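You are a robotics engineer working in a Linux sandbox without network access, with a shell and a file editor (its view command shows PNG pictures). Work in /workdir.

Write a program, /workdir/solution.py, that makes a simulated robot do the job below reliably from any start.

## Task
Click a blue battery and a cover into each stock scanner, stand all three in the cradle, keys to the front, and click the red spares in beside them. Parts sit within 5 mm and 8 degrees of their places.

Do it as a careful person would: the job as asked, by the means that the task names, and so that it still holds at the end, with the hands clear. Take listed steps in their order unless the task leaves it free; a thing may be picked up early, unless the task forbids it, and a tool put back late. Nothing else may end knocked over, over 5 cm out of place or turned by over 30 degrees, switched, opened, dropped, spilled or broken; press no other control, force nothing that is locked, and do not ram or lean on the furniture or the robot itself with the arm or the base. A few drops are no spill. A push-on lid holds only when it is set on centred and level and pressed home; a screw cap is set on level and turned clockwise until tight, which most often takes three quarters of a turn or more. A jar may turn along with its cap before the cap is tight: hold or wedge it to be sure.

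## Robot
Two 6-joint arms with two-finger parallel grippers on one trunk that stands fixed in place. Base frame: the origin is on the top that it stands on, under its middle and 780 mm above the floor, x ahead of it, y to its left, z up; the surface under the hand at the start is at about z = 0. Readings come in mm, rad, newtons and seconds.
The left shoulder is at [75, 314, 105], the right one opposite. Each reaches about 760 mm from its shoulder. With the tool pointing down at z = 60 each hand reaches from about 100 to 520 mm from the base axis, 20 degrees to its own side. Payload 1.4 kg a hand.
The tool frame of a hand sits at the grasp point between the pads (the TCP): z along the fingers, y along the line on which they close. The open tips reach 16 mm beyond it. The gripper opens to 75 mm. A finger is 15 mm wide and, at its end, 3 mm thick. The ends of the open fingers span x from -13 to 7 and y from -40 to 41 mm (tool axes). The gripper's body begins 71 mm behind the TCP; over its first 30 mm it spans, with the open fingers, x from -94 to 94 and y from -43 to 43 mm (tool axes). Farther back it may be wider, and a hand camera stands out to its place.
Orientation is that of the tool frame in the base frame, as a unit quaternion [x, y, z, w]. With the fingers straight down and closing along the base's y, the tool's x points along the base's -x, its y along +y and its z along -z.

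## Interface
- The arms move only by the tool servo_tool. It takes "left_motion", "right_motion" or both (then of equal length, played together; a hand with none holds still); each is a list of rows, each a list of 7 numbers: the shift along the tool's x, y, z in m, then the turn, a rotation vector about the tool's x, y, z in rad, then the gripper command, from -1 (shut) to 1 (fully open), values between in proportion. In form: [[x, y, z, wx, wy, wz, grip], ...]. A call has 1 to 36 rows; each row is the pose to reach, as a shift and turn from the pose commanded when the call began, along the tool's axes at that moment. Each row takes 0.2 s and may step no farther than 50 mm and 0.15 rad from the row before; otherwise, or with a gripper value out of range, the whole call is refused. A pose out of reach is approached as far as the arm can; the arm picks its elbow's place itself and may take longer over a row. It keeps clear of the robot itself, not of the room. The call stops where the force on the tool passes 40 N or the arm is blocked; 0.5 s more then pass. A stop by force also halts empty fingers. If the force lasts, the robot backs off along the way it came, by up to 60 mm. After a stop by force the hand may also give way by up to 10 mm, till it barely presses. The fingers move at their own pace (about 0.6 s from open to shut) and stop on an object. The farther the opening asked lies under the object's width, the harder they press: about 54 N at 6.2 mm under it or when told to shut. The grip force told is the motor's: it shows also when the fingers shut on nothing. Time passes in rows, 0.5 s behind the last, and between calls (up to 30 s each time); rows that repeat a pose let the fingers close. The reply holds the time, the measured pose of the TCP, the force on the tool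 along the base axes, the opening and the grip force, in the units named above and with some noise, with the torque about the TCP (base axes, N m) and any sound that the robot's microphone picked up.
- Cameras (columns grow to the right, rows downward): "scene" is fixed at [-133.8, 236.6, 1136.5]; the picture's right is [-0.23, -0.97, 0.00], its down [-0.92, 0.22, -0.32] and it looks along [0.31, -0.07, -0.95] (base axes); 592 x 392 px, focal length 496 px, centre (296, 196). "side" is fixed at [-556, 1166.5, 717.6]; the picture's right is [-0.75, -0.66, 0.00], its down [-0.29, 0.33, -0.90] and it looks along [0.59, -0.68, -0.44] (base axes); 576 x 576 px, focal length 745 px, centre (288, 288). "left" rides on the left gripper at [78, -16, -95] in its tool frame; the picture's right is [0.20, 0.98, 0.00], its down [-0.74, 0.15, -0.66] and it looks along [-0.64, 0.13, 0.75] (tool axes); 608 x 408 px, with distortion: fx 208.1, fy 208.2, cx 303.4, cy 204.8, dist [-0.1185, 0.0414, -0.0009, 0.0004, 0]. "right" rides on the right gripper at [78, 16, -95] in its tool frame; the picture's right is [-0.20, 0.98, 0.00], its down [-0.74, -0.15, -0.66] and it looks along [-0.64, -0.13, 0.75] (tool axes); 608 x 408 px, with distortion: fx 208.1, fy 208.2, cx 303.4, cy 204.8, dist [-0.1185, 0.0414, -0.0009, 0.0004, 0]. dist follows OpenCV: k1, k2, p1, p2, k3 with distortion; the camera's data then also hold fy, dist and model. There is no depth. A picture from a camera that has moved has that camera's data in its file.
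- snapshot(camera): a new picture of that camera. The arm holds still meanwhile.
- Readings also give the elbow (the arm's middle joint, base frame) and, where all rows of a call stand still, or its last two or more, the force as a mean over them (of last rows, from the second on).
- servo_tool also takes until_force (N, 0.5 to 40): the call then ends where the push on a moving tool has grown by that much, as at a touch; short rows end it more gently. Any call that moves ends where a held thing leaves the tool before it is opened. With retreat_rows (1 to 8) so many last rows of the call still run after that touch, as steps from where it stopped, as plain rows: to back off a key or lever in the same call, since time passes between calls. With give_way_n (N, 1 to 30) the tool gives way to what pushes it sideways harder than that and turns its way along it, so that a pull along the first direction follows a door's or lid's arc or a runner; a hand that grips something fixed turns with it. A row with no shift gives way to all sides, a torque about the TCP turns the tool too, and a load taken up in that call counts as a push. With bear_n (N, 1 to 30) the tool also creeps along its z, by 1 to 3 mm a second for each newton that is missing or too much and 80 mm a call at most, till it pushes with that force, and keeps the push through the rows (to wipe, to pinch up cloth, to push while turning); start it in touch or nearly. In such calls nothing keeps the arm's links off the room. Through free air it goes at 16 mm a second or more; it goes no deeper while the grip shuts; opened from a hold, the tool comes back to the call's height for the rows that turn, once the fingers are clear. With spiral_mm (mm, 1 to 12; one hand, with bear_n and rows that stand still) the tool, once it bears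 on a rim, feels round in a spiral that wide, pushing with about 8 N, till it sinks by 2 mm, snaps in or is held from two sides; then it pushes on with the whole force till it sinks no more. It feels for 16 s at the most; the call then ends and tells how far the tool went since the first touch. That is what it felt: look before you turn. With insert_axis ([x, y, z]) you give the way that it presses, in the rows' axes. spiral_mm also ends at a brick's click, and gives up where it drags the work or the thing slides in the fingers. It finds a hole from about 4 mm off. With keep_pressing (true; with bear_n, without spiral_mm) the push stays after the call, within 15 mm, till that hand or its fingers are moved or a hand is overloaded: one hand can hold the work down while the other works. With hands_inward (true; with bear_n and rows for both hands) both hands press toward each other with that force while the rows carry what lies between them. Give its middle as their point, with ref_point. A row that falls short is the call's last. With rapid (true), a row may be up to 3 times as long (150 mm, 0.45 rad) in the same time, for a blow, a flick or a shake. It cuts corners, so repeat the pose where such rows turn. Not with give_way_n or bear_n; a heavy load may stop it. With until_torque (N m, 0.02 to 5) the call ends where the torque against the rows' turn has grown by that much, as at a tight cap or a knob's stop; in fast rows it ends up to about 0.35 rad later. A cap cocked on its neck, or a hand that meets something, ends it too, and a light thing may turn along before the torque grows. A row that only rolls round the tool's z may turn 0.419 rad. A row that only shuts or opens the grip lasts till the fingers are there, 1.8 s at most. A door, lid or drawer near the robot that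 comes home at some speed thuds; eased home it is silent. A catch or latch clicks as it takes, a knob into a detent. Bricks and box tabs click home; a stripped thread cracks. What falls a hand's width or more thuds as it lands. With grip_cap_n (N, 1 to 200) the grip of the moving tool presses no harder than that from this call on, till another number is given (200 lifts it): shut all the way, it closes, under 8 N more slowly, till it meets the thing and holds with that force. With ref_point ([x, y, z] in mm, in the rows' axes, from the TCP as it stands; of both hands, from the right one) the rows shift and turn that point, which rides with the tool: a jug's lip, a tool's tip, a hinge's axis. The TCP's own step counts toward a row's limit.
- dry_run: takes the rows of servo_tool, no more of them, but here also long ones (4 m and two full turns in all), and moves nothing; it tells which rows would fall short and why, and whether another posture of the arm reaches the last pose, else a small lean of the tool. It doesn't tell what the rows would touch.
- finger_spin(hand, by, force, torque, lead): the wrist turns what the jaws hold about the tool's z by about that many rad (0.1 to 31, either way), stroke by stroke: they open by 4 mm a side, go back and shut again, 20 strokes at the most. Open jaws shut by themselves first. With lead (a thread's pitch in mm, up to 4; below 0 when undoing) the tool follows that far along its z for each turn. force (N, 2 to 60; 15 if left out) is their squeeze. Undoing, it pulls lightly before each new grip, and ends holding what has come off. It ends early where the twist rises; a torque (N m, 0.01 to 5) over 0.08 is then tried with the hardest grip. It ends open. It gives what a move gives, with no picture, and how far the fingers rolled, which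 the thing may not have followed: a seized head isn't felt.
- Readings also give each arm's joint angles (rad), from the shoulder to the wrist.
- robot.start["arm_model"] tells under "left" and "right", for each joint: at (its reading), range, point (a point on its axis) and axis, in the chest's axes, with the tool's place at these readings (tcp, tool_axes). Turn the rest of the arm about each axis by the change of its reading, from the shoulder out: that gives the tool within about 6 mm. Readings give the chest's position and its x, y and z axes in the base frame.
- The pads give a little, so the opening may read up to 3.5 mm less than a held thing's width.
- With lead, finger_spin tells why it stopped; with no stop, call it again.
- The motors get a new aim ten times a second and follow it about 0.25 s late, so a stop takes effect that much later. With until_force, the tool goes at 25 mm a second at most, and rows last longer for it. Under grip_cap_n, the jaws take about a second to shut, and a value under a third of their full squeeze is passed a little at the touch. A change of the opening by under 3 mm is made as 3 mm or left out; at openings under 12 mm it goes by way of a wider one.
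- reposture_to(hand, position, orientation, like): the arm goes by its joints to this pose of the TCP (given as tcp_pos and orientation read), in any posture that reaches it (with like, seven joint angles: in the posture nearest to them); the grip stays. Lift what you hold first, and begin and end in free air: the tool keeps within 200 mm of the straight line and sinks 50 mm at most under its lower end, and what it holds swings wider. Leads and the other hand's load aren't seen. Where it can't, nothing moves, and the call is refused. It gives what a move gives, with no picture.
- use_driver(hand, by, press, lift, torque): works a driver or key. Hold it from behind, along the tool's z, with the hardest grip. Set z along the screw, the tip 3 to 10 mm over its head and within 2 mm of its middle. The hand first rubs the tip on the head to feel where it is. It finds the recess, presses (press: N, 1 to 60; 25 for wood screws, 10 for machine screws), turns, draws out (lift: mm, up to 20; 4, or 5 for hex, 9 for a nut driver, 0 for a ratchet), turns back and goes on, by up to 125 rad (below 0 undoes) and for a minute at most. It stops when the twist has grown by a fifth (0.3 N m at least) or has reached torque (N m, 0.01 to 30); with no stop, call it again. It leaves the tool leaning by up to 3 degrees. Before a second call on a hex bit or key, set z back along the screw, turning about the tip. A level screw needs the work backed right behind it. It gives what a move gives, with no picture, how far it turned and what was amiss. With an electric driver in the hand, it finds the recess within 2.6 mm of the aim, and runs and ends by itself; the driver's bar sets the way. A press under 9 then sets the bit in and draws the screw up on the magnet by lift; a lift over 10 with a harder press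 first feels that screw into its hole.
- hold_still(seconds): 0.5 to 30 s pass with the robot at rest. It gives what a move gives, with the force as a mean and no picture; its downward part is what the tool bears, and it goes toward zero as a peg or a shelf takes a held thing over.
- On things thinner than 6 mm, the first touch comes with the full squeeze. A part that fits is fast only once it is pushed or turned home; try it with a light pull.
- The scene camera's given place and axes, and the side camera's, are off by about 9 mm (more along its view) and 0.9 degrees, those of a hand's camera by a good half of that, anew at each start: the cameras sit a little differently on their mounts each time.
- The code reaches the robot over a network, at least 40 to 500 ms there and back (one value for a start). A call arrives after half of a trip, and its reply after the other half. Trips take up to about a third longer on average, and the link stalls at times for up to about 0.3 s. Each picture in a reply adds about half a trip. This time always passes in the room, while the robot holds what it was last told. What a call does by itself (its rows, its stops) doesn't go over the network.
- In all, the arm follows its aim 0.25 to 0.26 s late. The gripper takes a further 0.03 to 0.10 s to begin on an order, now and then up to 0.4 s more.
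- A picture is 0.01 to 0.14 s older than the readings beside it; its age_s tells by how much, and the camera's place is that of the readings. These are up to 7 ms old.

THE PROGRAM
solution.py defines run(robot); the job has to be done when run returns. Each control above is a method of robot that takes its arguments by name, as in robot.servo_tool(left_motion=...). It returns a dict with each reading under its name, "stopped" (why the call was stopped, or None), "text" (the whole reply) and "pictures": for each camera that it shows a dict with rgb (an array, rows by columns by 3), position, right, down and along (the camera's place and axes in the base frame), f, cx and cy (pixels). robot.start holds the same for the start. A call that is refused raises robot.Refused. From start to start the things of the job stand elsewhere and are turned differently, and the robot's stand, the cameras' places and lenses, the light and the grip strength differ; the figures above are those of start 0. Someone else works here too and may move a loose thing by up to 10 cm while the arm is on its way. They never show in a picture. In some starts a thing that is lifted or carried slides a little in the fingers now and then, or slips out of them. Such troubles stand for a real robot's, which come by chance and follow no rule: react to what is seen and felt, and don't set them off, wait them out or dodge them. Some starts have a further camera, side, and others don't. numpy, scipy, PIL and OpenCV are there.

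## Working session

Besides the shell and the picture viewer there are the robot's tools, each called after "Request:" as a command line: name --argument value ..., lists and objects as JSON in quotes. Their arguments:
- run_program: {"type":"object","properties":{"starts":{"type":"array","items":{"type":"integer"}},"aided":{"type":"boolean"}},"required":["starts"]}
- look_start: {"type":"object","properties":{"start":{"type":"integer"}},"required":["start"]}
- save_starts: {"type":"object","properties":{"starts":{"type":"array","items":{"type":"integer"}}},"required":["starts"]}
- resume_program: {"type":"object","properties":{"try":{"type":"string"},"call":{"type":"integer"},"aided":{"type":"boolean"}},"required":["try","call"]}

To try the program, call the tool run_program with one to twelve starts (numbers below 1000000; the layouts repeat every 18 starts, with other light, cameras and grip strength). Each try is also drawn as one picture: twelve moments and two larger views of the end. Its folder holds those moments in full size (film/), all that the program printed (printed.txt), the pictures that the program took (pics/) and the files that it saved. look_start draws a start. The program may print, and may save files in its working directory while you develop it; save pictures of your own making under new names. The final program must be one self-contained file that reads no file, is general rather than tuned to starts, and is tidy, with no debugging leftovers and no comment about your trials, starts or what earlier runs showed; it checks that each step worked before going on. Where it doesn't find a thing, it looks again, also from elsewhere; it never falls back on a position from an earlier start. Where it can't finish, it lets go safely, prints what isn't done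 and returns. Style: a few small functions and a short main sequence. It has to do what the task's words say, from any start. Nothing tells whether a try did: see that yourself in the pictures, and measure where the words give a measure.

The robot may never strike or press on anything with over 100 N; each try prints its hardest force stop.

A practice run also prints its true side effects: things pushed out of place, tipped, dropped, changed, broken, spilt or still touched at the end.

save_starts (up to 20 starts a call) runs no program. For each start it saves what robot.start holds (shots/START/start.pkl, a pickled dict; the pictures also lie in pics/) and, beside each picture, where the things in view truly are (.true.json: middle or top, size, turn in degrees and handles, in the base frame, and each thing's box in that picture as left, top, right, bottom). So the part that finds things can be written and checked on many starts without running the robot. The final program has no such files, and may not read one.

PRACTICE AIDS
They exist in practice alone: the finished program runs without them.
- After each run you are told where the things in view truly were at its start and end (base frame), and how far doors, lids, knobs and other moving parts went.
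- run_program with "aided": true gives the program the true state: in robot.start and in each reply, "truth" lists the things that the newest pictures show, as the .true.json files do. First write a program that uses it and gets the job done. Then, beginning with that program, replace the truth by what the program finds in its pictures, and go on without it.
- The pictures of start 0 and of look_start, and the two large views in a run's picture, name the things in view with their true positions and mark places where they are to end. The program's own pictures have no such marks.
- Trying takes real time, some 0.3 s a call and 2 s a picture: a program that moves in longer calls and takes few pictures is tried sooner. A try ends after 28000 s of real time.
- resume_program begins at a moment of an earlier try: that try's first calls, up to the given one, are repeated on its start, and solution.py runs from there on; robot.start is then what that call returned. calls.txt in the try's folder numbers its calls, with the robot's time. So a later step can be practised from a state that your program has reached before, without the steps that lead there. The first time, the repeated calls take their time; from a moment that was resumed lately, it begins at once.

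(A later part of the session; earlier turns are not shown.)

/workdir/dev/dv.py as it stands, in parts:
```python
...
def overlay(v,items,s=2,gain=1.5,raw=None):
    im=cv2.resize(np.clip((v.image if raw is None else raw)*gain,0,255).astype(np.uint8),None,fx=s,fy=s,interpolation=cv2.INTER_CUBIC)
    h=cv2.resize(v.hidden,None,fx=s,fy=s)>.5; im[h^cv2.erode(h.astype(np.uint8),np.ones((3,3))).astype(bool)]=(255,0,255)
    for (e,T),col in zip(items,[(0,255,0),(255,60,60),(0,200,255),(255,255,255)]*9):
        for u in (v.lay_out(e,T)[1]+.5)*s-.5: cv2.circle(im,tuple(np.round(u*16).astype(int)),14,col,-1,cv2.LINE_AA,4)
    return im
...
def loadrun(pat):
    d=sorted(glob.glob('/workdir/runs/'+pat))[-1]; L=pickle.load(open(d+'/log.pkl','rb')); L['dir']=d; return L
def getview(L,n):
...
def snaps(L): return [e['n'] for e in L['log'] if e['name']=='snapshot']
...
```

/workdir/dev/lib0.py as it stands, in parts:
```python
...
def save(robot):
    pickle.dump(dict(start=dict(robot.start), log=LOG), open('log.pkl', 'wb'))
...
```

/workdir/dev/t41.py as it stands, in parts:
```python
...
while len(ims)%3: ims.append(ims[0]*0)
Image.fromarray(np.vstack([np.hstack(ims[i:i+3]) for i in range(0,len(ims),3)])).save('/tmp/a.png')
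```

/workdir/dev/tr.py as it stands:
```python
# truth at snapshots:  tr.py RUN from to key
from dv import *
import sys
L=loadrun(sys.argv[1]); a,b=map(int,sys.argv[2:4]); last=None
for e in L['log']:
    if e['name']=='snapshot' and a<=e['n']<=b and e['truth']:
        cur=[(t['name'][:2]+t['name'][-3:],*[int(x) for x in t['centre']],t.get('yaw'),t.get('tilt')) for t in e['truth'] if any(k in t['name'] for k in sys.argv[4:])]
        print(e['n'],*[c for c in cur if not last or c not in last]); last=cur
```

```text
truly, at the start (base frame, mm): stock scanner middle [425.0, 535.0, 21.0], turned -88.0 degrees; stock scanner middle [423.0, 635.0, 21.0], turned -93.0 degrees; stock scanner middle [263.0, 585.0, 21.0], turned -89.0 degrees; scanner battery middle [217.0, -160.0, 15.0], turned -87.0 degrees; scanner battery middle [219.0, -240.0, 15.0], turned -94.0 degrees; scanner battery middle [289.0, -153.0, 15.0], turned 94.0 degrees; spare battery middle [301.0, -240.0, 18.0], turned -92.0 degrees; spare battery middle [381.0, -160.0, 18.0], turned -85.0 degrees; battery cover middle [381.0, -245.0, 17.0], turned -90.0 degrees; battery cover middle [467.0, -162.0, 17.0], turned -90.0 degrees; battery cover middle [469.0, -245.0, 17.0], turned -90.0 degrees; rubber stamp middle [250.0, -320.0, 39.0], turned -90.0 degrees; price checker middle [612.0, -345.0, 104.0], turned -90.0 degrees; price checker switch middle [610.0, -338.0, 210.0], slid to 0.0 (shut 0.0, open 14.0); block of goods-in forms middle [265.0, -460.0, 5.0], turned -90.0 degrees; ticket printer switch middle [525.0, -524.0, 103.0], slid to 0.0 (shut 0.0, open 14.0)
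truly, at the end (base frame, mm): stock scanner middle [274.0, -5.0, 21.0], turned -180.0 degrees; stock scanner middle [117.0, -3.0, 13.0], turned 179.0 degrees; stock scanner middle [246.0, 405.0, 95.0], turned -90.0 degrees; scanner battery middle [117.0, 9.0, 27.0], turned -1.0 degrees; scanner battery middle [274.0, 7.0, 35.0], turned 0.0 degrees; spare battery middle [301.0, -240.0, 18.0], turned -92.0 degrees; spare battery middle [381.0, -160.0, 18.0], turned -85.0 degrees; battery cover middle [274.0, 7.0, 37.0], turned 0.0 degrees; battery cover middle [117.0, 9.0, 29.0], turned 0.0 degrees; battery cover middle [262.0, 405.0, 107.0], turned 90.0 degrees; rubber stamp middle [250.0, -320.0, 39.0], turned -90.0 degrees; block of goods-in forms middle [265.0, -460.0, 5.0], turned -90.0 degrees; scanner cradle middle [243.0, 270.0, 30.0], turned -90.0 degrees; price checker switch middle [610.0, -338.0, 210.0], slid to 0.0 (shut 0.0, open 14.0); price checker middle [612.0, -345.0, 104.0], turned -90.0 degrees; conditioner bottle middle [437.0, 405.0, 51.0], turned -89.0 degrees
truly, parts that move: price checker switch slides from 0 (shut) to 14 (open) mm: 0 at the start, 0 to 0 on the way, 0 at the end; ticket printer switch slides from 0 (shut) to 14 (open) mm: 0 at the start, 0 to 0 on the way, 0 at the end; flip lid turns from 0 (shut) to 165 (open) degrees: -0 at the start, -0 to -0 on the way, 0 at the end; kitchen scale tare button slides from 0 (shut) to 2 (open) mm: -0 at the start, -0 to -0 on the way, -0 at the end; flip lid turns from 0 (shut) to 165 (open) degrees: 0 at the start, 0 to 0 on the way, 0 at the end; flip lid turns from 0 (shut) to 165 (open) degrees: 0 at the start, 0 to 0 on the way, 0 at the end; top drawer unit drawer slides from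 0 (shut) to 455 (open) mm: 0 at the start, 0 to 0 on the way, 0 at the end; flip lid turns from 0 (shut) to 165 (open) degrees: 0 at the start, 0 to 0 on the way, 0 at the end
lay_out: the empty scanner is not in the fingers
blue battery [ 219. -246.] on 1 True 6
blue battery [ 218. -167.] on 2 True 6
blue battery [ 291. -164.] on 0 True 22
cover [ 377. -259.] on 0 False 30
cover [ 377. -259.] on 1 True 22
cover [ 467. -263.] on 2 False 30
fit: the cover is not in the fingers
fit: the cover is not where it was
cover [206.  -5.] on 0 True 22
cover [ 467. -179.] on 2 True 14
stand: the scanner with cover is not in the fingers
stand: no hand can get a look at the place
stand: no hand can get a look at the place
stand: no hand can get a look at the place
stand: no hand can get a look at the place
stand: no hand can get a look at the place
stand: no hand can get a look at the place
stand: no hand can get a look at the place
stand: no hand can get a look at the place
Not done: stand, stand, stand, add_spare, add_spare

start 25: the program ran to its end; ended at 1577 s after 917 calls; force stops 0; side effects: none; picture: runs/026_start25/film.png
truly, at the start (base frame, mm): stock scanner middle [425.0, 535.0, 21.0], turned -88.0 degrees; stock scanner middle [423.0, 635.0, 21.0], turned -93.0 degrees; stock scanner middle [263.0, 585.0, 21.0], turned -89.0 degrees; scanner battery middle [217.0, -160.0, 15.0], turned -87.0 degrees; scanner battery middle [219.0, -240.0, 15.0], turned -94.0 degrees; scanner battery middle [286.0, -145.0, 15.0], turned 10.0 degrees; spare battery middle [301.0, -240.0, 18.0], turned -92.0 degrees; spare battery middle [381.0, -160.0, 18.0], turned -85.0 degrees; battery cover middle [381.0, -245.0, 17.0], turned -90.0 degrees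; battery cover middle [468.0, -153.0, 17.0], turned -36.0 degrees; battery cover middle [469.0, -245.0, 17.0], turned -90.0 degrees; rubber stamp middle [250.0, -320.0, 39.0], turned -90.0 degrees; price checker middle [612.0, -345.0, 104.0], turned -90.0 degrees; block of goods-in forms middle [265.0, -460.0, 5.0], turned -90.0 degrees; scanner cradle middle [243.0, 270.0, 30.0], turned -90.0 degrees; ticket printer switch middle [525.0, -524.0, 103.0], slid to 0.0 (shut 0.0, open 14.0)
truly, at the end (base frame, mm): stock scanner middle [249.0, 331.0, 95.0], turned -90.0 degrees; stock scanner middle [250.0, 256.0, 95.0], turned -90.0 degrees; stock scanner middle [246.0, 404.0, 95.0], turned -90.0 degrees; scanner battery middle [265.0, 331.0, 106.0], turned -90.0 degrees; scanner battery middle [260.0, 404.0, 107.0], turned 90.0 degrees; scanner battery middle [265.0, 256.0, 106.0], turned 90.0 degrees; spare battery middle [243.0, 120.0, 30.0], turned -90.0 degrees; spare battery middle [243.0, 182.0, 30.0], turned -90.0 degrees; battery cover middle [267.0, 331.0, 106.0], turned 90.0 degrees; battery cover middle [267.0, 256.0, 106.0], turned 90.0 degrees; battery cover middle [262.0, 404.0, 107.0], turned 90.0 degrees; rubber stamp middle [250.0, -320.0, 39.0], turned -90.0 degrees; block of goods-in forms middle [265.0, -460.0, 5.0], turned -90.0 degrees; scanner cradle middle [243.0, 270.0, 30.0], turned -90.0 degrees; lab beaker middle [395.0, 725.0, 48.0], turned -180.0 degrees; price checker switch middle [610.0, -338.0, 210.0], slid to 0.0 (shut 0.0, open 14.0)
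truly, parts that move: ticket printer switch slides from 0 (shut) to 14 (open) mm: 0 at the start, 0 to 0 on the way, 0 at the end; price checker switch slides from 0 (shut) to 14 (open) mm: 0 at the start, 0 to 0 on the way, 0 at the end; flip lid turns from 0 (shut) to 165 (open) degrees: -0 at the start, -0 to -0 on the way, 0 at the end; kitchen scale tare button slides from 0 (shut) to 2 (open) mm: -0 at the start, -0 to -0 on the way, -0 at the end; flip lid turns from 0 (shut) to 165 (open) degrees: 0 at the start, 0 to 0 on the way, 0 at the end; flip lid turns from 0 (shut) to 165 (open) degrees: 0 at the start, 0 to 0 on the way, 0 at the end; top drawer unit drawer slides from 0 (shut) to 455 (open) mm: 0 at the start, 0 to 0 on the way, 0 at the end
blue battery [ 241. -244.] on 2 False 30
fit: the blue battery is not in the fingers
blue battery [166.   4.] on 0 True 6
blue battery [ 236. -160.] on 2 True 22
blue battery [ 304. -144.] on 1 True 22
cover [ 400. -245.] on 1 False 30
cover [ 400. -245.] on 0 False 30
fit: the cover is not in the fingers
cover [300.   3.] on 2 True 22
cover [ 491. -244.] on 0 True 22
cover [ 491. -150.] on 1 True 6
stand: the scanner with cover is not in the fingers
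stand: the scanner with cover is not in the fingers
stand: the scanner with cover is not in the fingers
red spare [ 324. -237.] on 3 True 14
red spare [ 403. -155.] on 3 True 30
All done.

start 26: the program ran to its end; ended at 1872 s after 995 calls; force stops 0; side effects: none; picture: runs/026_start26/film.png
truly, at the start (base frame, mm): stock scanner middle [425.0, 535.0, 21.0], turned -88.0 degrees; stock scanner middle [423.0, 635.0, 21.0], turned -93.0 degrees; stock scanner middle [213.0, 569.0, 21.0], turned 115.0 degrees; scanner battery middle [217.0, -160.0, 15.0], turned -87.0 degrees; scanner battery middle [219.0, -240.0, 15.0], turned -94.0 degrees; scanner battery middle [299.0, -160.0, 15.0], turned -88.0 degrees; spare battery middle [301.0, -240.0, 18.0], turned -92.0 degrees; spare battery middle [381.0, -160.0, 18.0], turned -85.0 degrees; battery cover middle [381.0, -245.0, 17.0], turned -90.0 degrees; battery cover middle [467.0, -162.0, 17.0], turned -90.0 degrees; battery cover middle [469.0, -245.0, 17.0], turned -90.0 degrees; rubber stamp middle [250.0, -320.0, 39.0], turned -90.0 degrees; price checker middle [612.0, -345.0, 104.0], turned -90.0 degrees; price checker switch middle [610.0, -338.0, 210.0], slid to 0.0 (shut 0.0, open 14.0); block of goods-in forms middle [265.0, -460.0, 5.0], turned -90.0 degrees; scanner cradle middle [243.0, 270.0, 30.0], turned -90.0 degrees
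truly, at the end (base frame, mm): stock scanner middle [245.0, 330.0, 95.0], turned -90.0 degrees; stock scanner middle [246.0, 255.0, 95.0], turned -90.0 degrees; stock scanner middle [250.0, 405.0, 95.0], turned -90.0 degrees; scanner battery middle [260.0, 330.0, 107.0], turned 90.0 degrees; scanner battery middle [265.0, 405.0, 106.0], turned -90.0 degrees; spare battery middle [243.0, 120.0, 30.0], turned -90.0 degrees; spare battery middle [243.0, 182.0, 30.0], turned 90.0 degrees; battery cover middle [262.0, 329.0, 107.0], turned 90.0 degrees; battery cover middle [263.0, 256.0, 107.0], turned 90.0 degrees; battery cover middle [267.0, 405.0, 106.0], turned 90.0 degrees; rubber stamp middle [250.0, -320.0, 39.0], turned -90.0 degrees; block of goods-in forms middle [265.0, -460.0, 5.0], turned -90.0 degrees; scanner cradle middle [243.0, 270.0, 30.0], turned -90.0 degrees; lab beaker middle [395.0, 725.0, 48.0], turned -180.0 degrees; ticket printer switch middle [525.0, -524.0, 103.0], slid to 0.0 (shut 0.0, open 14.0); price checker switch middle [610.0, -338.0, 210.0], slid to 0.0 (shut 0.0, open 14.0)
truly, parts that move: price checker switch slides from 0 (shut) to 14 (open) mm: 0 at the start, 0 to 0 on the way, 0 at the end; ticket printer switch slides from 0 (shut) to 14 (open) mm: 0 at the start, 0 to 0 on the way, 0 at the end; kitchen scale tare button slides from 0 (shut) to 2 (open) mm: -0 at the start, -0 to -0 on the way, -0 at the end; flip lid turns from 0 (shut) to 165 (open) degrees: 0 at the start, 0 to 0 on the way, 0 at the end; flip lid turns from 0 (shut) to 165 (open) degrees: 0 at the start, 0 to 0 on the way, 0 at the end; flip lid turns from 0 (shut) to 165 (open) degrees: 0 at the start, 0 to 0 on the way, 0 at the end; flip lid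 turns from 0 (shut) to 165 (open) degrees: 0 at the start, 0 to 0 on the way, 0 at the end; flip lid turns from 0 (shut) to 165 (open) degrees: 0 at the start, 0 to 0 on the way, 0 at the end
blue battery [ 239. -237.] on 1 True 6
fit: the blue battery is not in the fingers
blue battery [ 242. -120.] on 2 True 6
fit: the blue battery is not in the fingers
blue battery [ 305. -100.] on 0 True 6
fit: the cover is not in the fingers
cover [146.   6.] on 0 False 30
cover [146.   6.] on 2 False 30
fit: the cover is not in the fingers
cover [ 220. -146.] on 2 False 30
cover [ 220. -146.] on 1 True 22
cover [ 488. -237.] on 2 False 30
cover [ 488. -237.] on 0 True 14
cover [ 483. -154.] on 2 True 22
stand: the scanner with cover is not in the fingers
stand: the scanner with cover is not in the fingers
stand: the scanner with cover is not where it was
stand: the scanner with cover is not where it was
stand: the scanner with cover is not where it was
stand: the scanner with cover is not where it was
red spare [ 320. -234.] on 3 True 22
red spare [217.  -9.] on 3 True 22
All done.

start 27: the program ran to its end; ended at 1639 s after 807 calls; force stops 0; side effects: none; picture: runs/026_start27/film.png
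truly, at the start (base frame, mm): stock scanner middle [425.0, 535.0, 21.0], turned -88.0 degrees; stock scanner middle [423.0, 635.0, 21.0], turned -93.0 degrees; stock scanner middle [217.0, 601.0, 21.0], turned 53.0 degrees; scanner battery middle [217.0, -160.0, 15.0], turned -87.0 degrees; scanner battery middle [226.0, -231.0, 15.0], turned 154.0 degrees; scanner battery middle [314.0, -143.0, 15.0], turned 12.0 degrees; spare battery middle [301.0, -240.0, 18.0], turned -92.0 degrees; spare battery middle [381.0, -160.0, 18.0], turned -85.0 degrees; battery cover middle [371.0, -243.0, 17.0], turned 8.0 degrees; battery cover middle [467.0, -162.0, 17.0], turned -90.0 degrees; battery cover middle [469.0, -245.0, 17.0], turned -90.0 degrees; rubber stamp middle [250.0, -320.0, 39.0], turned -90.0 degrees; price checker middle [612.0, -345.0, 104.0], turned -90.0 degrees; block of goods-in forms middle [265.0, -460.0, 5.0], turned -90.0 degrees; scanner cradle middle [243.0, 270.0, 30.0], turned -90.0 degrees; ticket printer switch middle [525.0, -524.0, 103.0], slid to 0.0 (shut 0.0, open 14.0)
truly, at the end (base frame, mm): stock scanner middle [245.0, 329.0, 95.0], turned -90.0 degrees; stock scanner middle [249.0, 255.0, 95.0], turned -90.0 degrees; stock scanner middle [245.0, 404.0, 95.0], turned -90.0 degrees; scanner battery middle [265.0, 255.0, 106.0], turned -90.0 degrees; scanner battery middle [260.0, 404.0, 107.0], turned 90.0 degrees; spare battery middle [242.0, 120.0, 30.0], turned 90.0 degrees; spare battery middle [242.0, 182.0, 31.0], turned 90.0 degrees; battery cover middle [262.0, 329.0, 107.0], turned -90.0 degrees; battery cover middle [267.0, 255.0, 106.0], turned 90.0 degrees; battery cover middle [262.0, 404.0, 107.0], turned 90.0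 degrees; rubber stamp middle [250.0, -320.0, 39.0], turned -90.0 degrees; block of goods-in forms middle [265.0, -460.0, 5.0], turned -90.0 degrees; scanner cradle middle [242.0, 270.0, 30.0], turned -90.0 degrees; price checker middle [612.0, -345.0, 104.0], turned -90.0 degrees; lab beaker middle [395.0, 725.0, 48.0], turned -180.0 degrees; leaflet middle [414.0, 270.0, 133.0], turned -89.0 degrees
truly, parts that move: ticket printer switch slides from 0 (shut) to 14 (open) mm: 0 at the start, 0 to 0 on the way, 0 at the end; price checker switch slides from 0 (shut) to 14 (open) mm: 0 at the start, 0 to 0 on the way, 0 at the end; kitchen scale tare button slides from 0 (shut) to 2 (open) mm: -0 at the start, -0 to -0 on the way, -0 at the end; flip lid turns from 0 (shut) to 165 (open) degrees: 0 at the start, 0 to 0 on the way, 0 at the end; top drawer unit drawer slides from 0 (shut) to 455 (open) mm: 0 at the start, 0 to 0 on the way, 0 at the end
lay_out: the empty scanner is not in the fingers
blue battery [ 239. -229.] on 1 True 6
blue battery [ 232. -162.] on 2 True 6
blue battery [ 327. -143.] on 0 True 6
fit: the cover is not where it was
cover [ 380. -247.] on 0 False 30
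cover [ 381. -248.] on 2 True 14
cover [ 485. -245.] on 0 True 22
cover [ 483. -162.] on 1 True 22
add_spare: the red spare does not click
add_spare: the red spare does not click
add_spare: the red spare does not click
red spare [216. -16.] on 3 True 14
add_spare: the red spare is not in the fingers
red spare [ 395. -157.] on 3 False 30
add_spare: the red spare does not click
red spare [ 395. -157.] on 3 False 30
add_spare: the red spare does not click
add_spare: the red spare is not in the fingers
add_spare: the red spare cannot be picked up
add_spare: the red spare cannot be picked up
add_spare: the red spare cannot be picked up
add_spare: the red spare cannot be picked up
add_spare: the red spare cannot be picked up
Not done: add_spare

start 28: the program ran to its end; ended at 1643 s after 754 calls; force stops 0; side effects: none; picture: runs/026_start28/film.png
truly, at the start (base frame, mm): stock scanner middle [425.0, 535.0, 21.0], turned -88.0 degrees; stock scanner middle [423.0, 635.0, 21.0], turned -93.0 degrees; stock scanner middle [208.0, 593.0, 21.0], turned -66.0 degrees; scanner battery middle [215.0, -147.0, 15.0], turned 86.0 degrees; scanner battery middle [219.0, -240.0, 15.0], turned -94.0 degrees; scanner battery middle [299.0, -160.0, 15.0], turned -88.0 degrees; spare battery middle [285.0, -233.0, 18.0], turned 176.0 degrees; spare battery middle [381.0, -160.0, 18.0], turned -85.0 degrees; battery cover middle [381.0, -245.0, 17.0], turned -90.0 degrees; battery cover middle [467.0, -162.0, 17.0], turned -90.0 degrees; battery cover middle [469.0, -245.0, 17.0], turned -90.0 degrees; rubber stamp middle [250.0, -320.0, 39.0], turned -90.0 degrees; price checker middle [612.0, -345.0, 104.0], turned -90.0 degrees; scanner cradle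 middle [243.0, 270.0, 30.0], turned -90.0 degrees; block of goods-in forms middle [265.0, -460.0, 5.0], turned -90.0 degrees; ticket printer switch middle [525.0, -524.0, 103.0], slid to 0.0 (shut 0.0, open 14.0)
truly, at the end (base frame, mm): stock scanner middle [246.0, 330.0, 95.0], turned -90.0 degrees; stock scanner middle [250.0, 254.0, 95.0], turned -90.0 degrees; stock scanner middle [246.0, 404.0, 95.0], turned -90.0 degrees; scanner battery middle [261.0, 330.0, 107.0], turned 90.0 degrees; scanner battery middle [265.0, 254.0, 106.0], turned 90.0 degrees; spare battery middle [243.0, 120.0, 30.0], turned -90.0 degrees; spare battery middle [243.0, 182.0, 30.0], turned -90.0 degrees; battery cover middle [263.0, 330.0, 107.0], turned 90.0 degrees; battery cover middle [267.0, 254.0, 106.0], turned 90.0 degrees; battery cover middle [262.0, 404.0, 107.0], turned 90.0 degrees; rubber stamp middle [250.0, -320.0, 39.0], turned -90.0 degrees; block of goods-in forms middle [265.0, -460.0, 5.0], turned -90.0 degrees; scanner cradle middle [243.0, 270.0, 30.0], turned -90.0 degrees; price checker middle [612.0, -345.0, 104.0], turned -90.0 degrees; lab beaker middle [395.0, 725.0, 48.0], turned -180.0 degrees; kit board middle [345.0, 200.0, 4.0], turned -90.0 degrees
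truly, parts that move: ticket printer switch slides from 0 (shut) to 14 (open) mm: 0 at the start, 0 to 0 on the way, 0 at the end; price checker switch slides from 0 (shut) to 14 (open) mm: 0 at the start, 0 to 0 on the way, 0 at the end; flip lid turns from 0 (shut) to 165 (open) degrees: -0 at the start, -0 to -0 on the way, -0 at the end; flip lid turns from 0 (shut) to 165 (open) degrees: -0 at the start, -0 to -0 on the way, -0 at the end; flip lid turns from 0 (shut) to 165 (open) degrees: -0 at the start, -0 to -0 on the way, -0 at the end; flip lid turns from 0 (shut) to 165 (open) degrees: 0 at the start, 0 to 0 on the way, 0 at the end; flip lid turns from 0 (shut) to 165 (open) degrees: 0 at the start, 0 to 0 on the way, 0 at the end; flip lid turns from 0 (shut) to 165 (open) degrees: 0 at the start, 0 to 0 on the way, 0 at the end
lay_out: the left arm has no free way
blue battery [ 222. -243.] on 4 True 30
blue battery [ 217. -150.] on 0 True 6
fit: the blue battery is not in the fingers
blue battery [228. -57.] on 1 True 6
cover [ 382. -244.] on 1 False 30
cover [ 382. -244.] on 0 False 30
fit: the cover is not in the fingers
cover [289.   5.] on 4 True 14
cover [ 472. -243.] on 1 False 30
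cover [ 472. -243.] on 0 True 6
cover [ 468. -160.] on 1 True 14
add_spare: the red spare is not in the fingers
add_spare: the red spare is not in the fingers
red spare [240. 118.] on 2 True 14
red spare [ 382. -157.] on 2 True 14
All done.

start 29: the program ran to its end; ended at 1341 s after 757 calls; force stops 0; side effects: none; picture: runs/026_start29/film.png
truly, at the start (base frame, mm): stock scanner middle [425.0, 535.0, 21.0], turned -88.0 degrees; stock scanner middle [375.0, 642.0, 21.0], turned -84.0 degrees; stock scanner middle [202.0, 600.0, 21.0], turned 71.0 degrees; scanner battery middle [217.0, -160.0, 15.0], turned -87.0 degrees; scanner battery middle [204.0, -228.0, 15.0], turned 91.0 degrees; scanner battery middle [299.0, -160.0, 15.0], turned -88.0 degrees; spare battery middle [301.0, -240.0, 18.0], turned -92.0 degrees; spare battery middle [381.0, -160.0, 18.0], turned -85.0 degrees; battery cover middle [381.0, -245.0, 17.0], turned -90.0 degrees; battery cover middle [467.0, -162.0, 17.0], turned -90.0 degrees; battery cover middle [469.0, -245.0, 17.0], turned -90.0 degrees; rubber stamp middle [250.0, -320.0, 39.0], turned -90.0 degrees; price checker middle [612.0, -345.0, 104.0], turned -90.0 degrees; block of goods-in forms middle [265.0, -460.0, 5.0], turned -90.0 degrees; ticket printer switch middle [525.0, -524.0, 103.0], slid to 0.0 (shut 0.0, open 14.0); scanner cradle middle [243.0, 270.0, 30.0], turned -90.0 degrees
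truly, at the end (base frame, mm): stock scanner middle [249.0, 330.0, 95.0], turned -90.0 degrees; stock scanner middle [250.0, 256.0, 95.0], turned -90.0 degrees; stock scanner middle [246.0, 405.0, 95.0], turned -90.0 degrees; scanner battery middle [261.0, 405.0, 107.0], turned 90.0 degrees; scanner battery middle [266.0, 256.0, 106.0], turned -90.0 degrees; scanner battery middle [264.0, 330.0, 106.0], turned 90.0 degrees; spare battery middle [243.0, 120.0, 30.0], turned 90.0 degrees; spare battery middle [243.0, 182.0, 30.0], turned -90.0 degrees; battery cover middle [266.0, 330.0, 106.0], turned 90.0 degrees; battery cover middle [268.0, 256.0, 106.0], turned 90.0 degrees; battery cover middle [263.0, 405.0, 107.0], turned 90.0 degrees; rubber stamp middle [250.0, -320.0, 39.0], turned -90.0 degrees; block of goods-in forms middle [265.0, -460.0, 5.0], turned -90.0 degrees; scanner cradle middle [243.0, 270.0, 30.0], turned -90.0 degrees; price checker switch middle [610.0, -338.0, 210.0], slid to 0.0 (shut 0.0, open 14.0); price checker middle [612.0, -345.0, 104.0], turned -90.0 degrees
truly, parts that move: ticket printer switch slides from 0 (shut) to 14 (open) mm: 0 at the start, 0 to 0 on the way, 0 at the end; price checker switch slides from 0 (shut) to 14 (open) mm: 0 at the start, 0 to 0 on the way, 0 at the end; flip lid turns from 0 (shut) to 165 (open) degrees: 0 at the start, 0 to 0 on the way, 0 at the end; flip lid turns from 0 (shut) to 165 (open) degrees: 0 at the start, 0 to 0 on the way, 0 at the end; flip lid turns from 0 (shut) to 165 (open) degrees: 0 at the start, 0 to 0 on the way, 0 at the end; kitchen scale tare button slides from 0 (shut) to 2 (open) mm: -0 at the start, -0 to -0 on the way, -0 at the end; flip lid turns from 0 (shut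) to 165 (open) degrees: 0 at the start, 0 to 0 on the way, 0 at the end; flip lid turns from 0 (shut) to 165 (open) degrees: -0 at the start, -0 to -0 on the way, -0 at the end
lay_out: the empty scanner is not in the fingers
fit: the blue battery is not in the fingers
fit: the blue battery is not in the fingers
blue battery [284.  -5.] on 0 True 14
blue battery [ 210. -168.] on 1 True 6
blue battery [ 291. -172.] on 2 True 6
cover [ 364. -256.] on 2 True 14
fit: the cover is not in the fingers
cover [ 452. -246.] on 1 True 14
cover [ 456. -178.] on 0 True 14
red spare [ 288. -252.] on 3 True 14
add_spare: the red spare is not in the fingers
add_spare: the red spare is not in the fingers
red spare [249. 170.] on 3 True 6
All done.
```

```bash
cd /workdir; cat > dev/g.sh <<'E'
#!/bin/bash
# g.sh RUN FROM TO : compact log
awk -v a=$2 -v b=$3 '{n=substr($1,2,length($1)-2)+0} n>=a && n<=b' /workdir/runs/$1/dev.txt | grep -v "^\[[0-9]*\]   obs [a-z]\|fallen?\|TRUE\|${4:-zzzz}" | cut -c1-${W:-190}
E
chmod +x dev/g.sh; grep -n "INJECTED" runs/026_start24/dev.txt; dev/g.sh 026_start24 470 510 inhand; cd dev; PYTHONPATH=.:$PYTHONPATH python3 tr.py 026_start24 470 510 stock
```

```text
112:[89] INJECTED empty scanner [376.4 621.   40. ]
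375:[354] INJECTED cover [206.1  -0.8  48. ]
502:[485] INJECTED scanner with cover [265.  399.5 130. ]
[472] keys 0.88 [ 0.2  1.1 -0.2  0.   0.   0.1]
[474] keys 0.91 [ 0.3 -0.5  1.1  0.1 -0.1 -0.1]
[483] locate cradle 0.92 169
[485] track cradle 0.86
[485] INJECTED scanner with cover [265.  399.5 130. ]
[486] TROUBLE the scanner with cover is not in the fingers
[486] DROP left scanner with cover [266.9 399.5 131.2]
[488]     left t=853 {} p [249.8, 397.2, 230.2] F [0.2, -0.1, -1.3] w 75.0 | left hand out of reach, approached as far as the arm can: row 4 (row 4: joint 4 at its end (1 is at the shoulder)
[488] STEP stand
[490] search scanner with cover 0 left [266.9 399.5  16.2]
[492] search scanner with cover 1 left [287.3 399.5  72. ]
[492]   again 0.43 -4
[494] search scanner with cover 2 left [402.5 520.6  42. ]
[494]   again 0.00 -150
[496] search scanner with cover 3 left [538.8 517.   53.4]
[496]   again 0.50 8
[498] search scanner with cover 4 left [663.7 517.2  61.8]
[498]   again 0.44 -15
[501] search scanner with cover 5 left [706.8 499.5  62.9]
[501]   again 0.27 -19
[504] search scanner with cover 6 left [651.3 550.1  36.3]
[504]   again 0.24 -75
[507] search scanner with cover 7 left [791.3 557.8  41.4]
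[507]   again 0.34 -44
[507] TROUBLE no hand can get a look at the place
[507] STEP stand
[507] TROUBLE no hand can get a look at the place
[507] STEP stand
[507] TROUBLE no hand can get a look at the place
[507] STEP stand
[507] TROUBLE no hand can get a look at the place
[507] STEP stand
[507] TROUBLE no hand can get a look at the place
[507] STEP stand
[507] TROUBLE no hand can get a look at the place
[507] STEP stand
[507] TROUBLE no hand can get a look at the place
[507] STEP stand
[507] TROUBLE no hand can get a look at the place
[507] STEP clear_away
[510] cpu 115.760833629
472 ('stner', 274, -5, 21, -180.0, 0) ('stner', 117, -3, 13, 179.0, 0) ('stner', 213, 22, 135, -178.0, 63)
474
481 ('stner', 212, 24, 133, -178.0, 64)
483 ('stner', 249, 406, 150, -90.0, 89)
485 ('stner', 246, 406, 134, -90.0, 90)
490 ('stner', 246, 405, 95, -90.0, 90)
492
494
496
498
501
504
507
```

View /workdir/runs/026_start24/film.png

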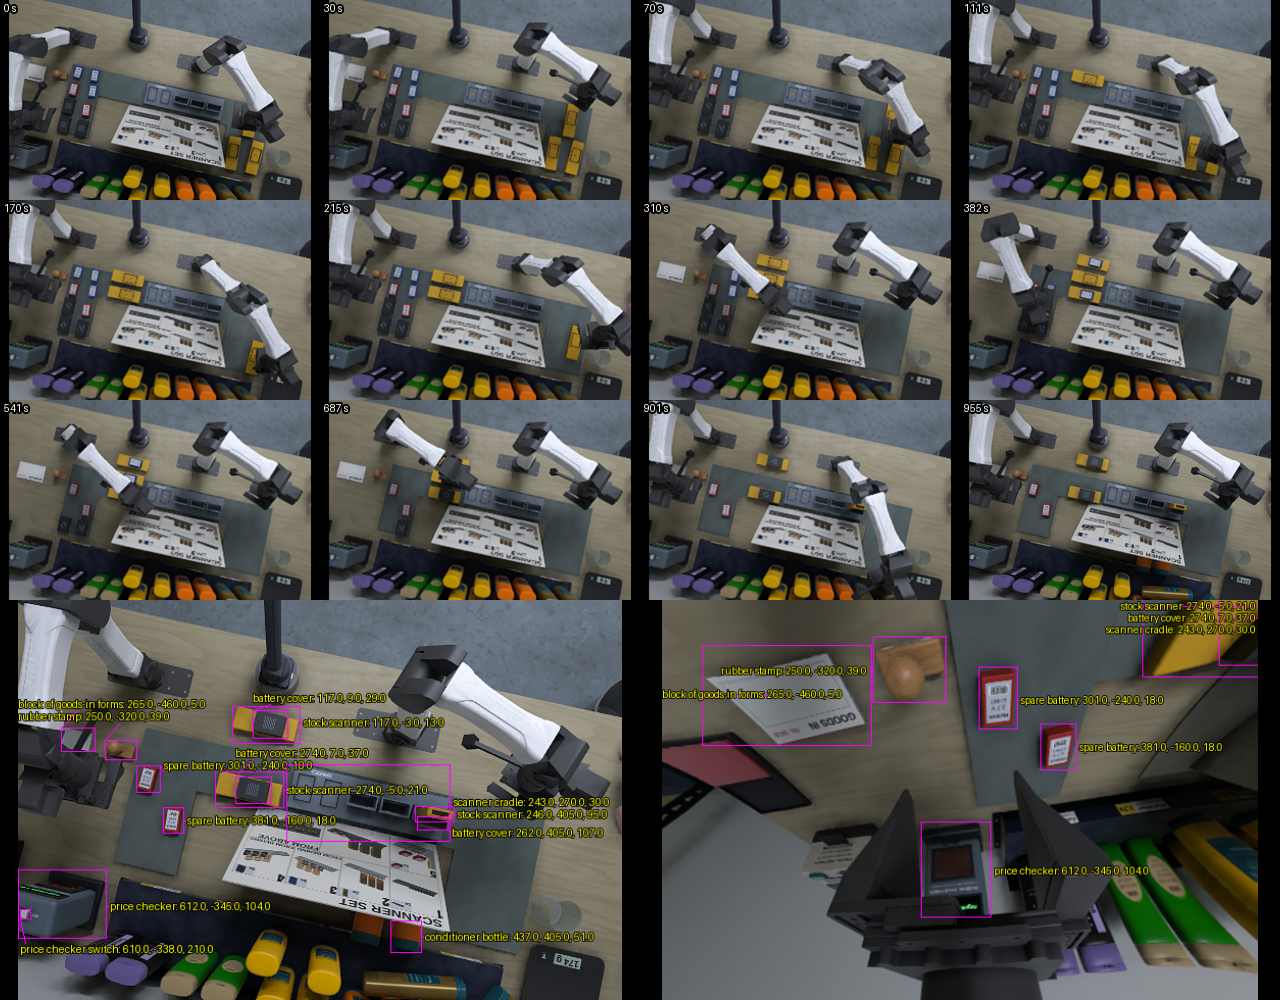

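```bash
cd /workdir/runs; for d in 026_*; do echo -n "$d $(stat -c %y $d/printed.txt | cut -c12-16) $(tail -1 $d/dev.txt | cut -c1-16); "; done; echo; cd ..; for s in 18 20 21 27; do echo == $s; grep "INJECTED\|FOUND\|lay anew\|slide \|cannot be found" runs/026_start$s/dev.txt | sed "s/{'name.*'centre'//; s/'size.*'yaw'//; s/'foot.*//" | cut -c1-170 | tail -7; done
```

```text
026_start18 10:07 [682] cpu 134.53; 026_start19 10:07 [762] cpu 86.411; 026_start20 09:52 [355] cpu 106.20; 026_start21 09:58 [373] cpu 80.308; 026_start22 10:13 [771] cpu 101.47; 026_start23 10:09 [797] cpu 103.80; 026_start24 10:01 [510] cpu 115.76; 026_start25 10:13 [917] cpu 105.94; 026_start26 10:19 [995] cpu 182.69; 026_start27 10:13 [807] cpu 86.731; 026_start28 10:13 [754] cpu 92.131; 026_start29 10:06 [757] cpu 71.422; 
== 18
[520] lay anew right 0 40
[619] INJECTED cover [140.2  14.1 102.7]
[641] FOUND cover [371.  171.1  67.8] [ 82.9 -21.4  51.6] : [287.0, 5.0, 37.0], : -1.0, 'tilt': 0, 
[641] slide left pushes [ 134.2 -234.3    0. ] [  12.9  -38.3   -7.6 -108.8   -7.1  107. ]
[663] FOUND cover [ 528.5 -134.5   39.2] [  4.  -83.2 -55.3] : [287.0, 5.0, 37.0], : -1.0, 'tilt': 0, 
[663] lay anew right 45 160
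[675] lay anew right 45 160
== 20
[105] slide end [-64.2 -18.4   4.1   2.8  -5.2  -0.9]
[264] INJECTED cover [280.9   4.8 128.4]
[283] FOUND cover [389.2 -31.8   7.8] [  1.4   5.9 -99.8] : [387.0, -34.0, 9.0], : 135.0, 'tilt': 180, 
[283] lay anew right 92 160
[322] FOUND cover [367.6  28.6  33.5] [-100.    1.    1.] : [363.0, 29.0, 35.0], : 31.0, 'tilt': 90, 
[322] lay anew right 45 160
[353] FOUND cover [379.8 -39.9   3.4] [   1.4    1.3 -100. ] : [380.0, -44.0, 9.0], : -75.0, 'tilt': 180, 
== 21
[65] slide left drags [-91.7 -26.2   0. ] [-27.8  -5.   36.    0.  165.    0. ]
[76] slide end [-65.2 -18.9   4.8   2.7  -5.   -0.6]
[336] INJECTED cover [ 445.2 -177.9   63.7]
[344] FOUND cover [ 462.5 -258.9   13.2] [   1.3    1.1 -100. ] : [462.0, -257.0, 17.0], : 100.0, 'tilt': 180, 
[344] lay anew right 92 160
[371] FOUND cover [243.6 -10.8  33.6] [-43.9  65.4  61.6] : [290.0, 2.0, 37.0], : 0.0, 'tilt': 0, 
== 27
[107] slide left drags [-91.6 -26.4   0. ] [-27.8  -5.   36.    0.  165.   -0. ]
[120] slide end [-68.5 -20.1   5.1   2.3  -4.7  -0.7]
[275] FOUND cover [ 381.9 -247.    13.4] [ 0.8 -7.2 99.7] : [371.0, -243.0, 17.0], : 8.0, 'tilt': 0, 
[666] INJECTED red spare [ 393.6 -151.2   51.4]
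[673] FOUND red spare [ 396.8 -161.8   14.9] [-0.3 -4.  99.9] : [381.0, -160.0, 18.0], : -85.0, 'tilt': 0, 
[795] INJECTED red spare [254.6 185.2  42.8]
[804] FOUND red spare [264.8 105.8  10.1] [10.3 21.8 97.1] : [242.0, 120.0, 30.0], : 90.0, 'tilt': 0, 
```

```bash
cd /workdir/dev; export PYTHONPATH=.:$PYTHONPATH; cat > t52.py <<'E'
# sheet of snapshots: t52.py RUN:n RUN:n ...
from dv import *
import sys
ims=[]
for a in sys.argv[1:]:
    r,n=a.split(':'); L=loadrun(r); n=max(k for k in snaps(L) if k<=int(n)); v=getview(L,n)
    fits=[e for e in L['log'] if e['name']=='fit' and e['n']==n and e['kind']]
    items=[(globals()[e['kind']].looks[e['look']],e['T']) for e in sorted(fits,key=lambda e:-e['share'])[:1]]
    im=overlay(v,items,s=1,gain=1.6,raw=np.float32(v.raw)); cv2.putText(im,'%s:%d'%(r,n),(5,18),0,.55,(255,255,0),1); ims.append(im)
while len(ims)%2: ims.append(ims[0]*0)
Image.fromarray(np.vstack([np.hstack(ims[k:k+2]) for k in range(0,len(ims),2)])).save('/tmp/a.png')
E
rm -f /tmp/a.png; python3 t52.py 026_start24:490 026_start24:492 026_start18:999 026_start20:999 026_start21:999 026_start27:999
```

```text
(no output)
```

View /tmp/a.png

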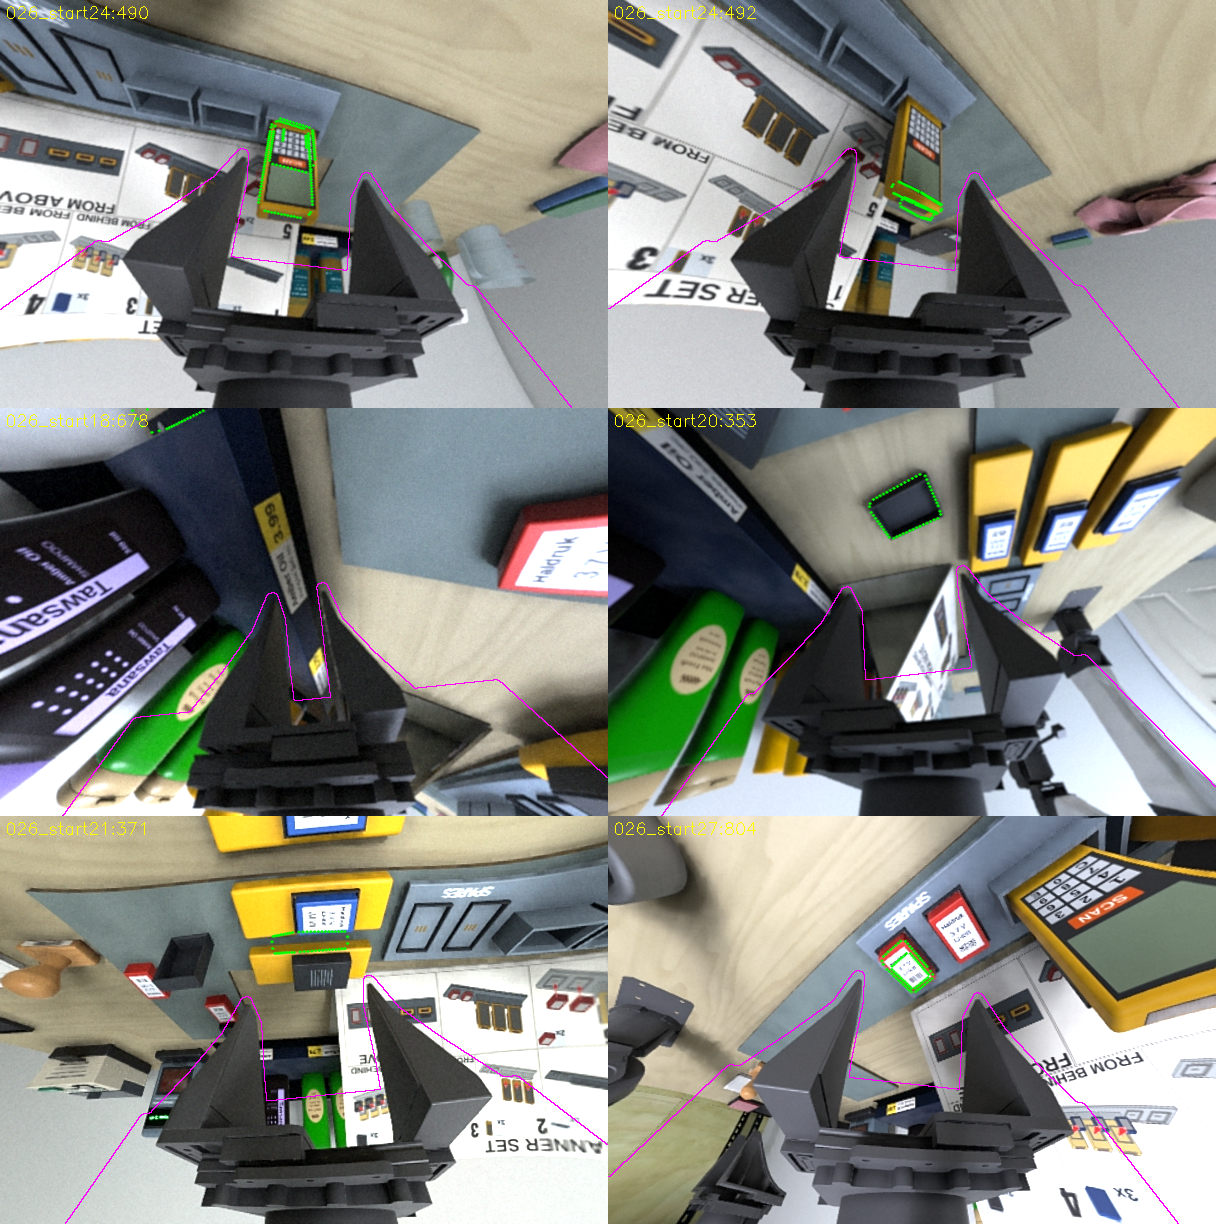

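```bash
cd /workdir/dev; export PYTHONPATH=.:$PYTHONPATH; ./g.sh 026_start20 264 355 "out of reach" | sed "s/{'name.*'centre'//; s/'size.*'yaw'//; s/'foot.*//"; python3 tr.py 026_start20 264 355 cover | awk 'NF>1'; echo; ./g.sh 026_start21 344 372 | grep "take\|put\|search\|again"; python3 tr.py 026_start21 336 372 cover | awk 'NF>1'
```

```text
[264] inhand cover 0.97 98 [-0.3 -0.3  0.2  0.  -0.5  0.3] 0.95 94 [-0.4 -0.3  0.3 -0.1 -0.7  0.4]
[264] INJECTED cover [280.9   4.8 128.4]
[265] TROUBLE the cover is not in the fingers
[265] DROP right cover [284.8   5.6 119.3]
[267] STEP fit
[272] search cover 0 left [284.8   5.6  15. ]
[277] search cover 1 right [208.  -11.1  -4.6]
[277]   again 0.30 2
[279] search cover 2 right [254.  -32.5  17.6]
[279]   again 0.88 40
[279]   obs REJECTED cover [260.6 -32.5  23.7 -75.8] miss [ -9.3   6.4  -0.3 -11.8  -5.7   1.6] chi 142
[281] search cover 3 right [281.3  -1.5  15. ]
[283] search cover 4 right [389.  -32.5  12.3]
[283]   again 0.59 26
[283] FOUND cover [389.2 -31.8   7.8] [  1.4   5.9 -99.8] : [387.0, -34.0, 9.0], : 135.0, 'tilt': 180, 
[283] lay anew right 92 160
[283] take right cover [  0.   0.  -3.   0. -40.   0.] 59.00000000000001
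[286] locate cover 0.94 48
[292] track cover 0.94
[295]     right t=519 {'until_force': 12} p [391.2, -28.0, 25.8] F [0.5, -0.7, 0.2] w 58.8 | 
[298] grasp cover [ 0.8  0.2  0.2 -0.1  0.1  0.1]
[300] inhand cover 0.25 19 [ 0.  -0.  -0.9  0.6 -0.2  0. ] 0.50 23 [ 2.2  1.  -1.8 -0.5  0.3 -2.2]
[302] inhand cover 0.15 5 [ 0.1  0.  -0.8  0.2 -0.1 -0.3] 0.20 14 [ 1.1 -0.1 -0.2  0.5  2.5 -0. ]
[305] inhand cover 0.20 17 [-0.9 -1.1 -0.5  0.2 -0.5 -0.7] 0.25 21 [ 1.4 -0.1 -1.3  0.3  0.2 -0.3]
[310]     right t=543 {'until_force': 8} p [362.2, 24.6, 32.7] F [-0.2, 0.7, -0.4] w 46.6 | stopped in row 4 (right hand): TOUCH
[310] put [359.3  21.6  41.9 120.4] [99.9  0.  -3.5] [-4.7  0.5  1.   0.1  0.9 -0. ]
[316] search cover 0 left [354.8  30.3  15. ]
[318] search cover 1 left [249.2  37.5  38.2]
[318]   again 0.20 -49
[322] search cover 2 right [368.7  30.2  32.4]
[322]   again 0.96 62
[322] FOUND cover [367.6  28.6  33.5] [-100.    1.    1.] : [363.0, 29.0, 35.0], : 31.0, 'tilt': 90, 
[322] lay anew right 45 160
[322] take right cover [-22.    0.    9.   83.7  39.   39. ] 29.000000000000025
[325] locate cover 0.70 26
[328] track cover 0.53
[330]     right t=598 {'until_force': 12} p [372.8, 38.0, 59.8] F [0.5, 0.1, 0.2] w 29.0 | 
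[331] grasp cover [-0.5  0.1  0.3 -0.3 -0.1 -0.1]
[333] inhand cover 0.67 11 [-0.4  0.  -1.6 -0.9 -0.2 -0.1] 0.70 15 [ 0.1 -0.3 -1.3 -2.1  0.9 -3.7]
[335] inhand cover 0.55 6 [-2.  -0.1 -1.5 -1.2 -0.3  0. ] 0.56 10 [ 15.8 -10.3  -5.6   1.   -2.2   5.1]
[337] inhand cover 0.30 4 [-1.6  0.  -3.5  3.3  0.7 -0.1] 0.70 21 [ 6.8 -8.3 -7.6  7.1 -2.   6.2]
[340]     right t=612 {'until_force': 8} p [369.6, -2.1, 56.1] F [0.3, -0.1, 2.3] w 16.8 | 
[340] put [377.5   0.6  31.6  90.4] [-70.7   0.   70.7] [ 8.4 -1.5 -6.8 -1.  -0.7 -0.3]
[346] search cover 0 left [378.8   8.   15. ]
[351] search cover 1 right [377.1 -28.   26.2]
[351]   again 0.25 -20
[353] search cover 2 right [380.4 -42.    8.1]
[353]   again 0.90 48
[353] FOUND cover [379.8 -39.9   3.4] [   1.4    1.3 -100. ] : [380.0, -44.0, 9.0], : -75.0, 'tilt': 180, 
[353] TROUBLE the cover cannot be picked up
[353] STEP fit
[353] TROUBLE the cover cannot be picked up
[353] STEP fit
[353] TROUBLE the cover cannot be picked up
[353] STEP fit
[353] TROUBLE the cover cannot be picked up
[353] STEP fit
[353] TROUBLE the cover cannot be picked up
[353] STEP fit
[353] TROUBLE the cover cannot be picked up
[353] STEP fit
[353] TROUBLE the cover cannot be picked up
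[353] STEP fit
[353] TROUBLE the cover cannot be picked up
[353] STEP clear_away
[355] cpu 106.20893480800001
264 ('baver', 382, -246, 53, -90.0, 0) ('baver', 486, -162, 17, 119.0, 0) ('baver', 469, -245, 17, -90.0, 0)
272 ('baver', 387, -34, 9, 135.0, 180)
300 ('baver', 388, -36, 9, 134.0, 180)
302 ('baver', 388, -35, 43, 134.0, 180)
305 ('baver', 359, 27, 91, 31.0, 93)
316 ('baver', 363, 29, 35, 31.0, 90)
333 ('baver', 364, 28, 35, 31.0, 89)
335 ('baver', 363, 26, 70, 31.0, 89)
337 ('baver', 374, 6, 84, -1.0, 46)
346 ('baver', 380, -44, 9, -75.0, 180)

[344] search cover 1 right [ 465.2 -256.5   12.7]
[344]   again 1.00 52
[344] take right cover [   0.     0.    -3.   -61.6    0.  -169.1] 59.0
[363] put [ 237.6 -148.8   42.8 -179.3] [-99.9   0.   -3.5] [-2.  -0.7  1.8 -0.  -1.2 -0.1]
[369] search cover 0 right [ 248.5 -149.4   15. ]
[371] search cover 1 right [240.7 -13.4  35.9]
[371]   again 0.72 24
336 ('baver', 290, 2, 37, 0.0, 0) ('baver', 467, -162, 17, -90.0, 0) ('baver', 470, -245, 52, -90.0, 0)
342 ('baver', 462, -257, 17, 100.0, 180)
358 ('baver', 462, -256, 52, 100.0, 180)
361 ('baver', 250, -150, 88, -90.0, 97)
369 ('baver', 249, -151, 43, -88.0, 90)
```

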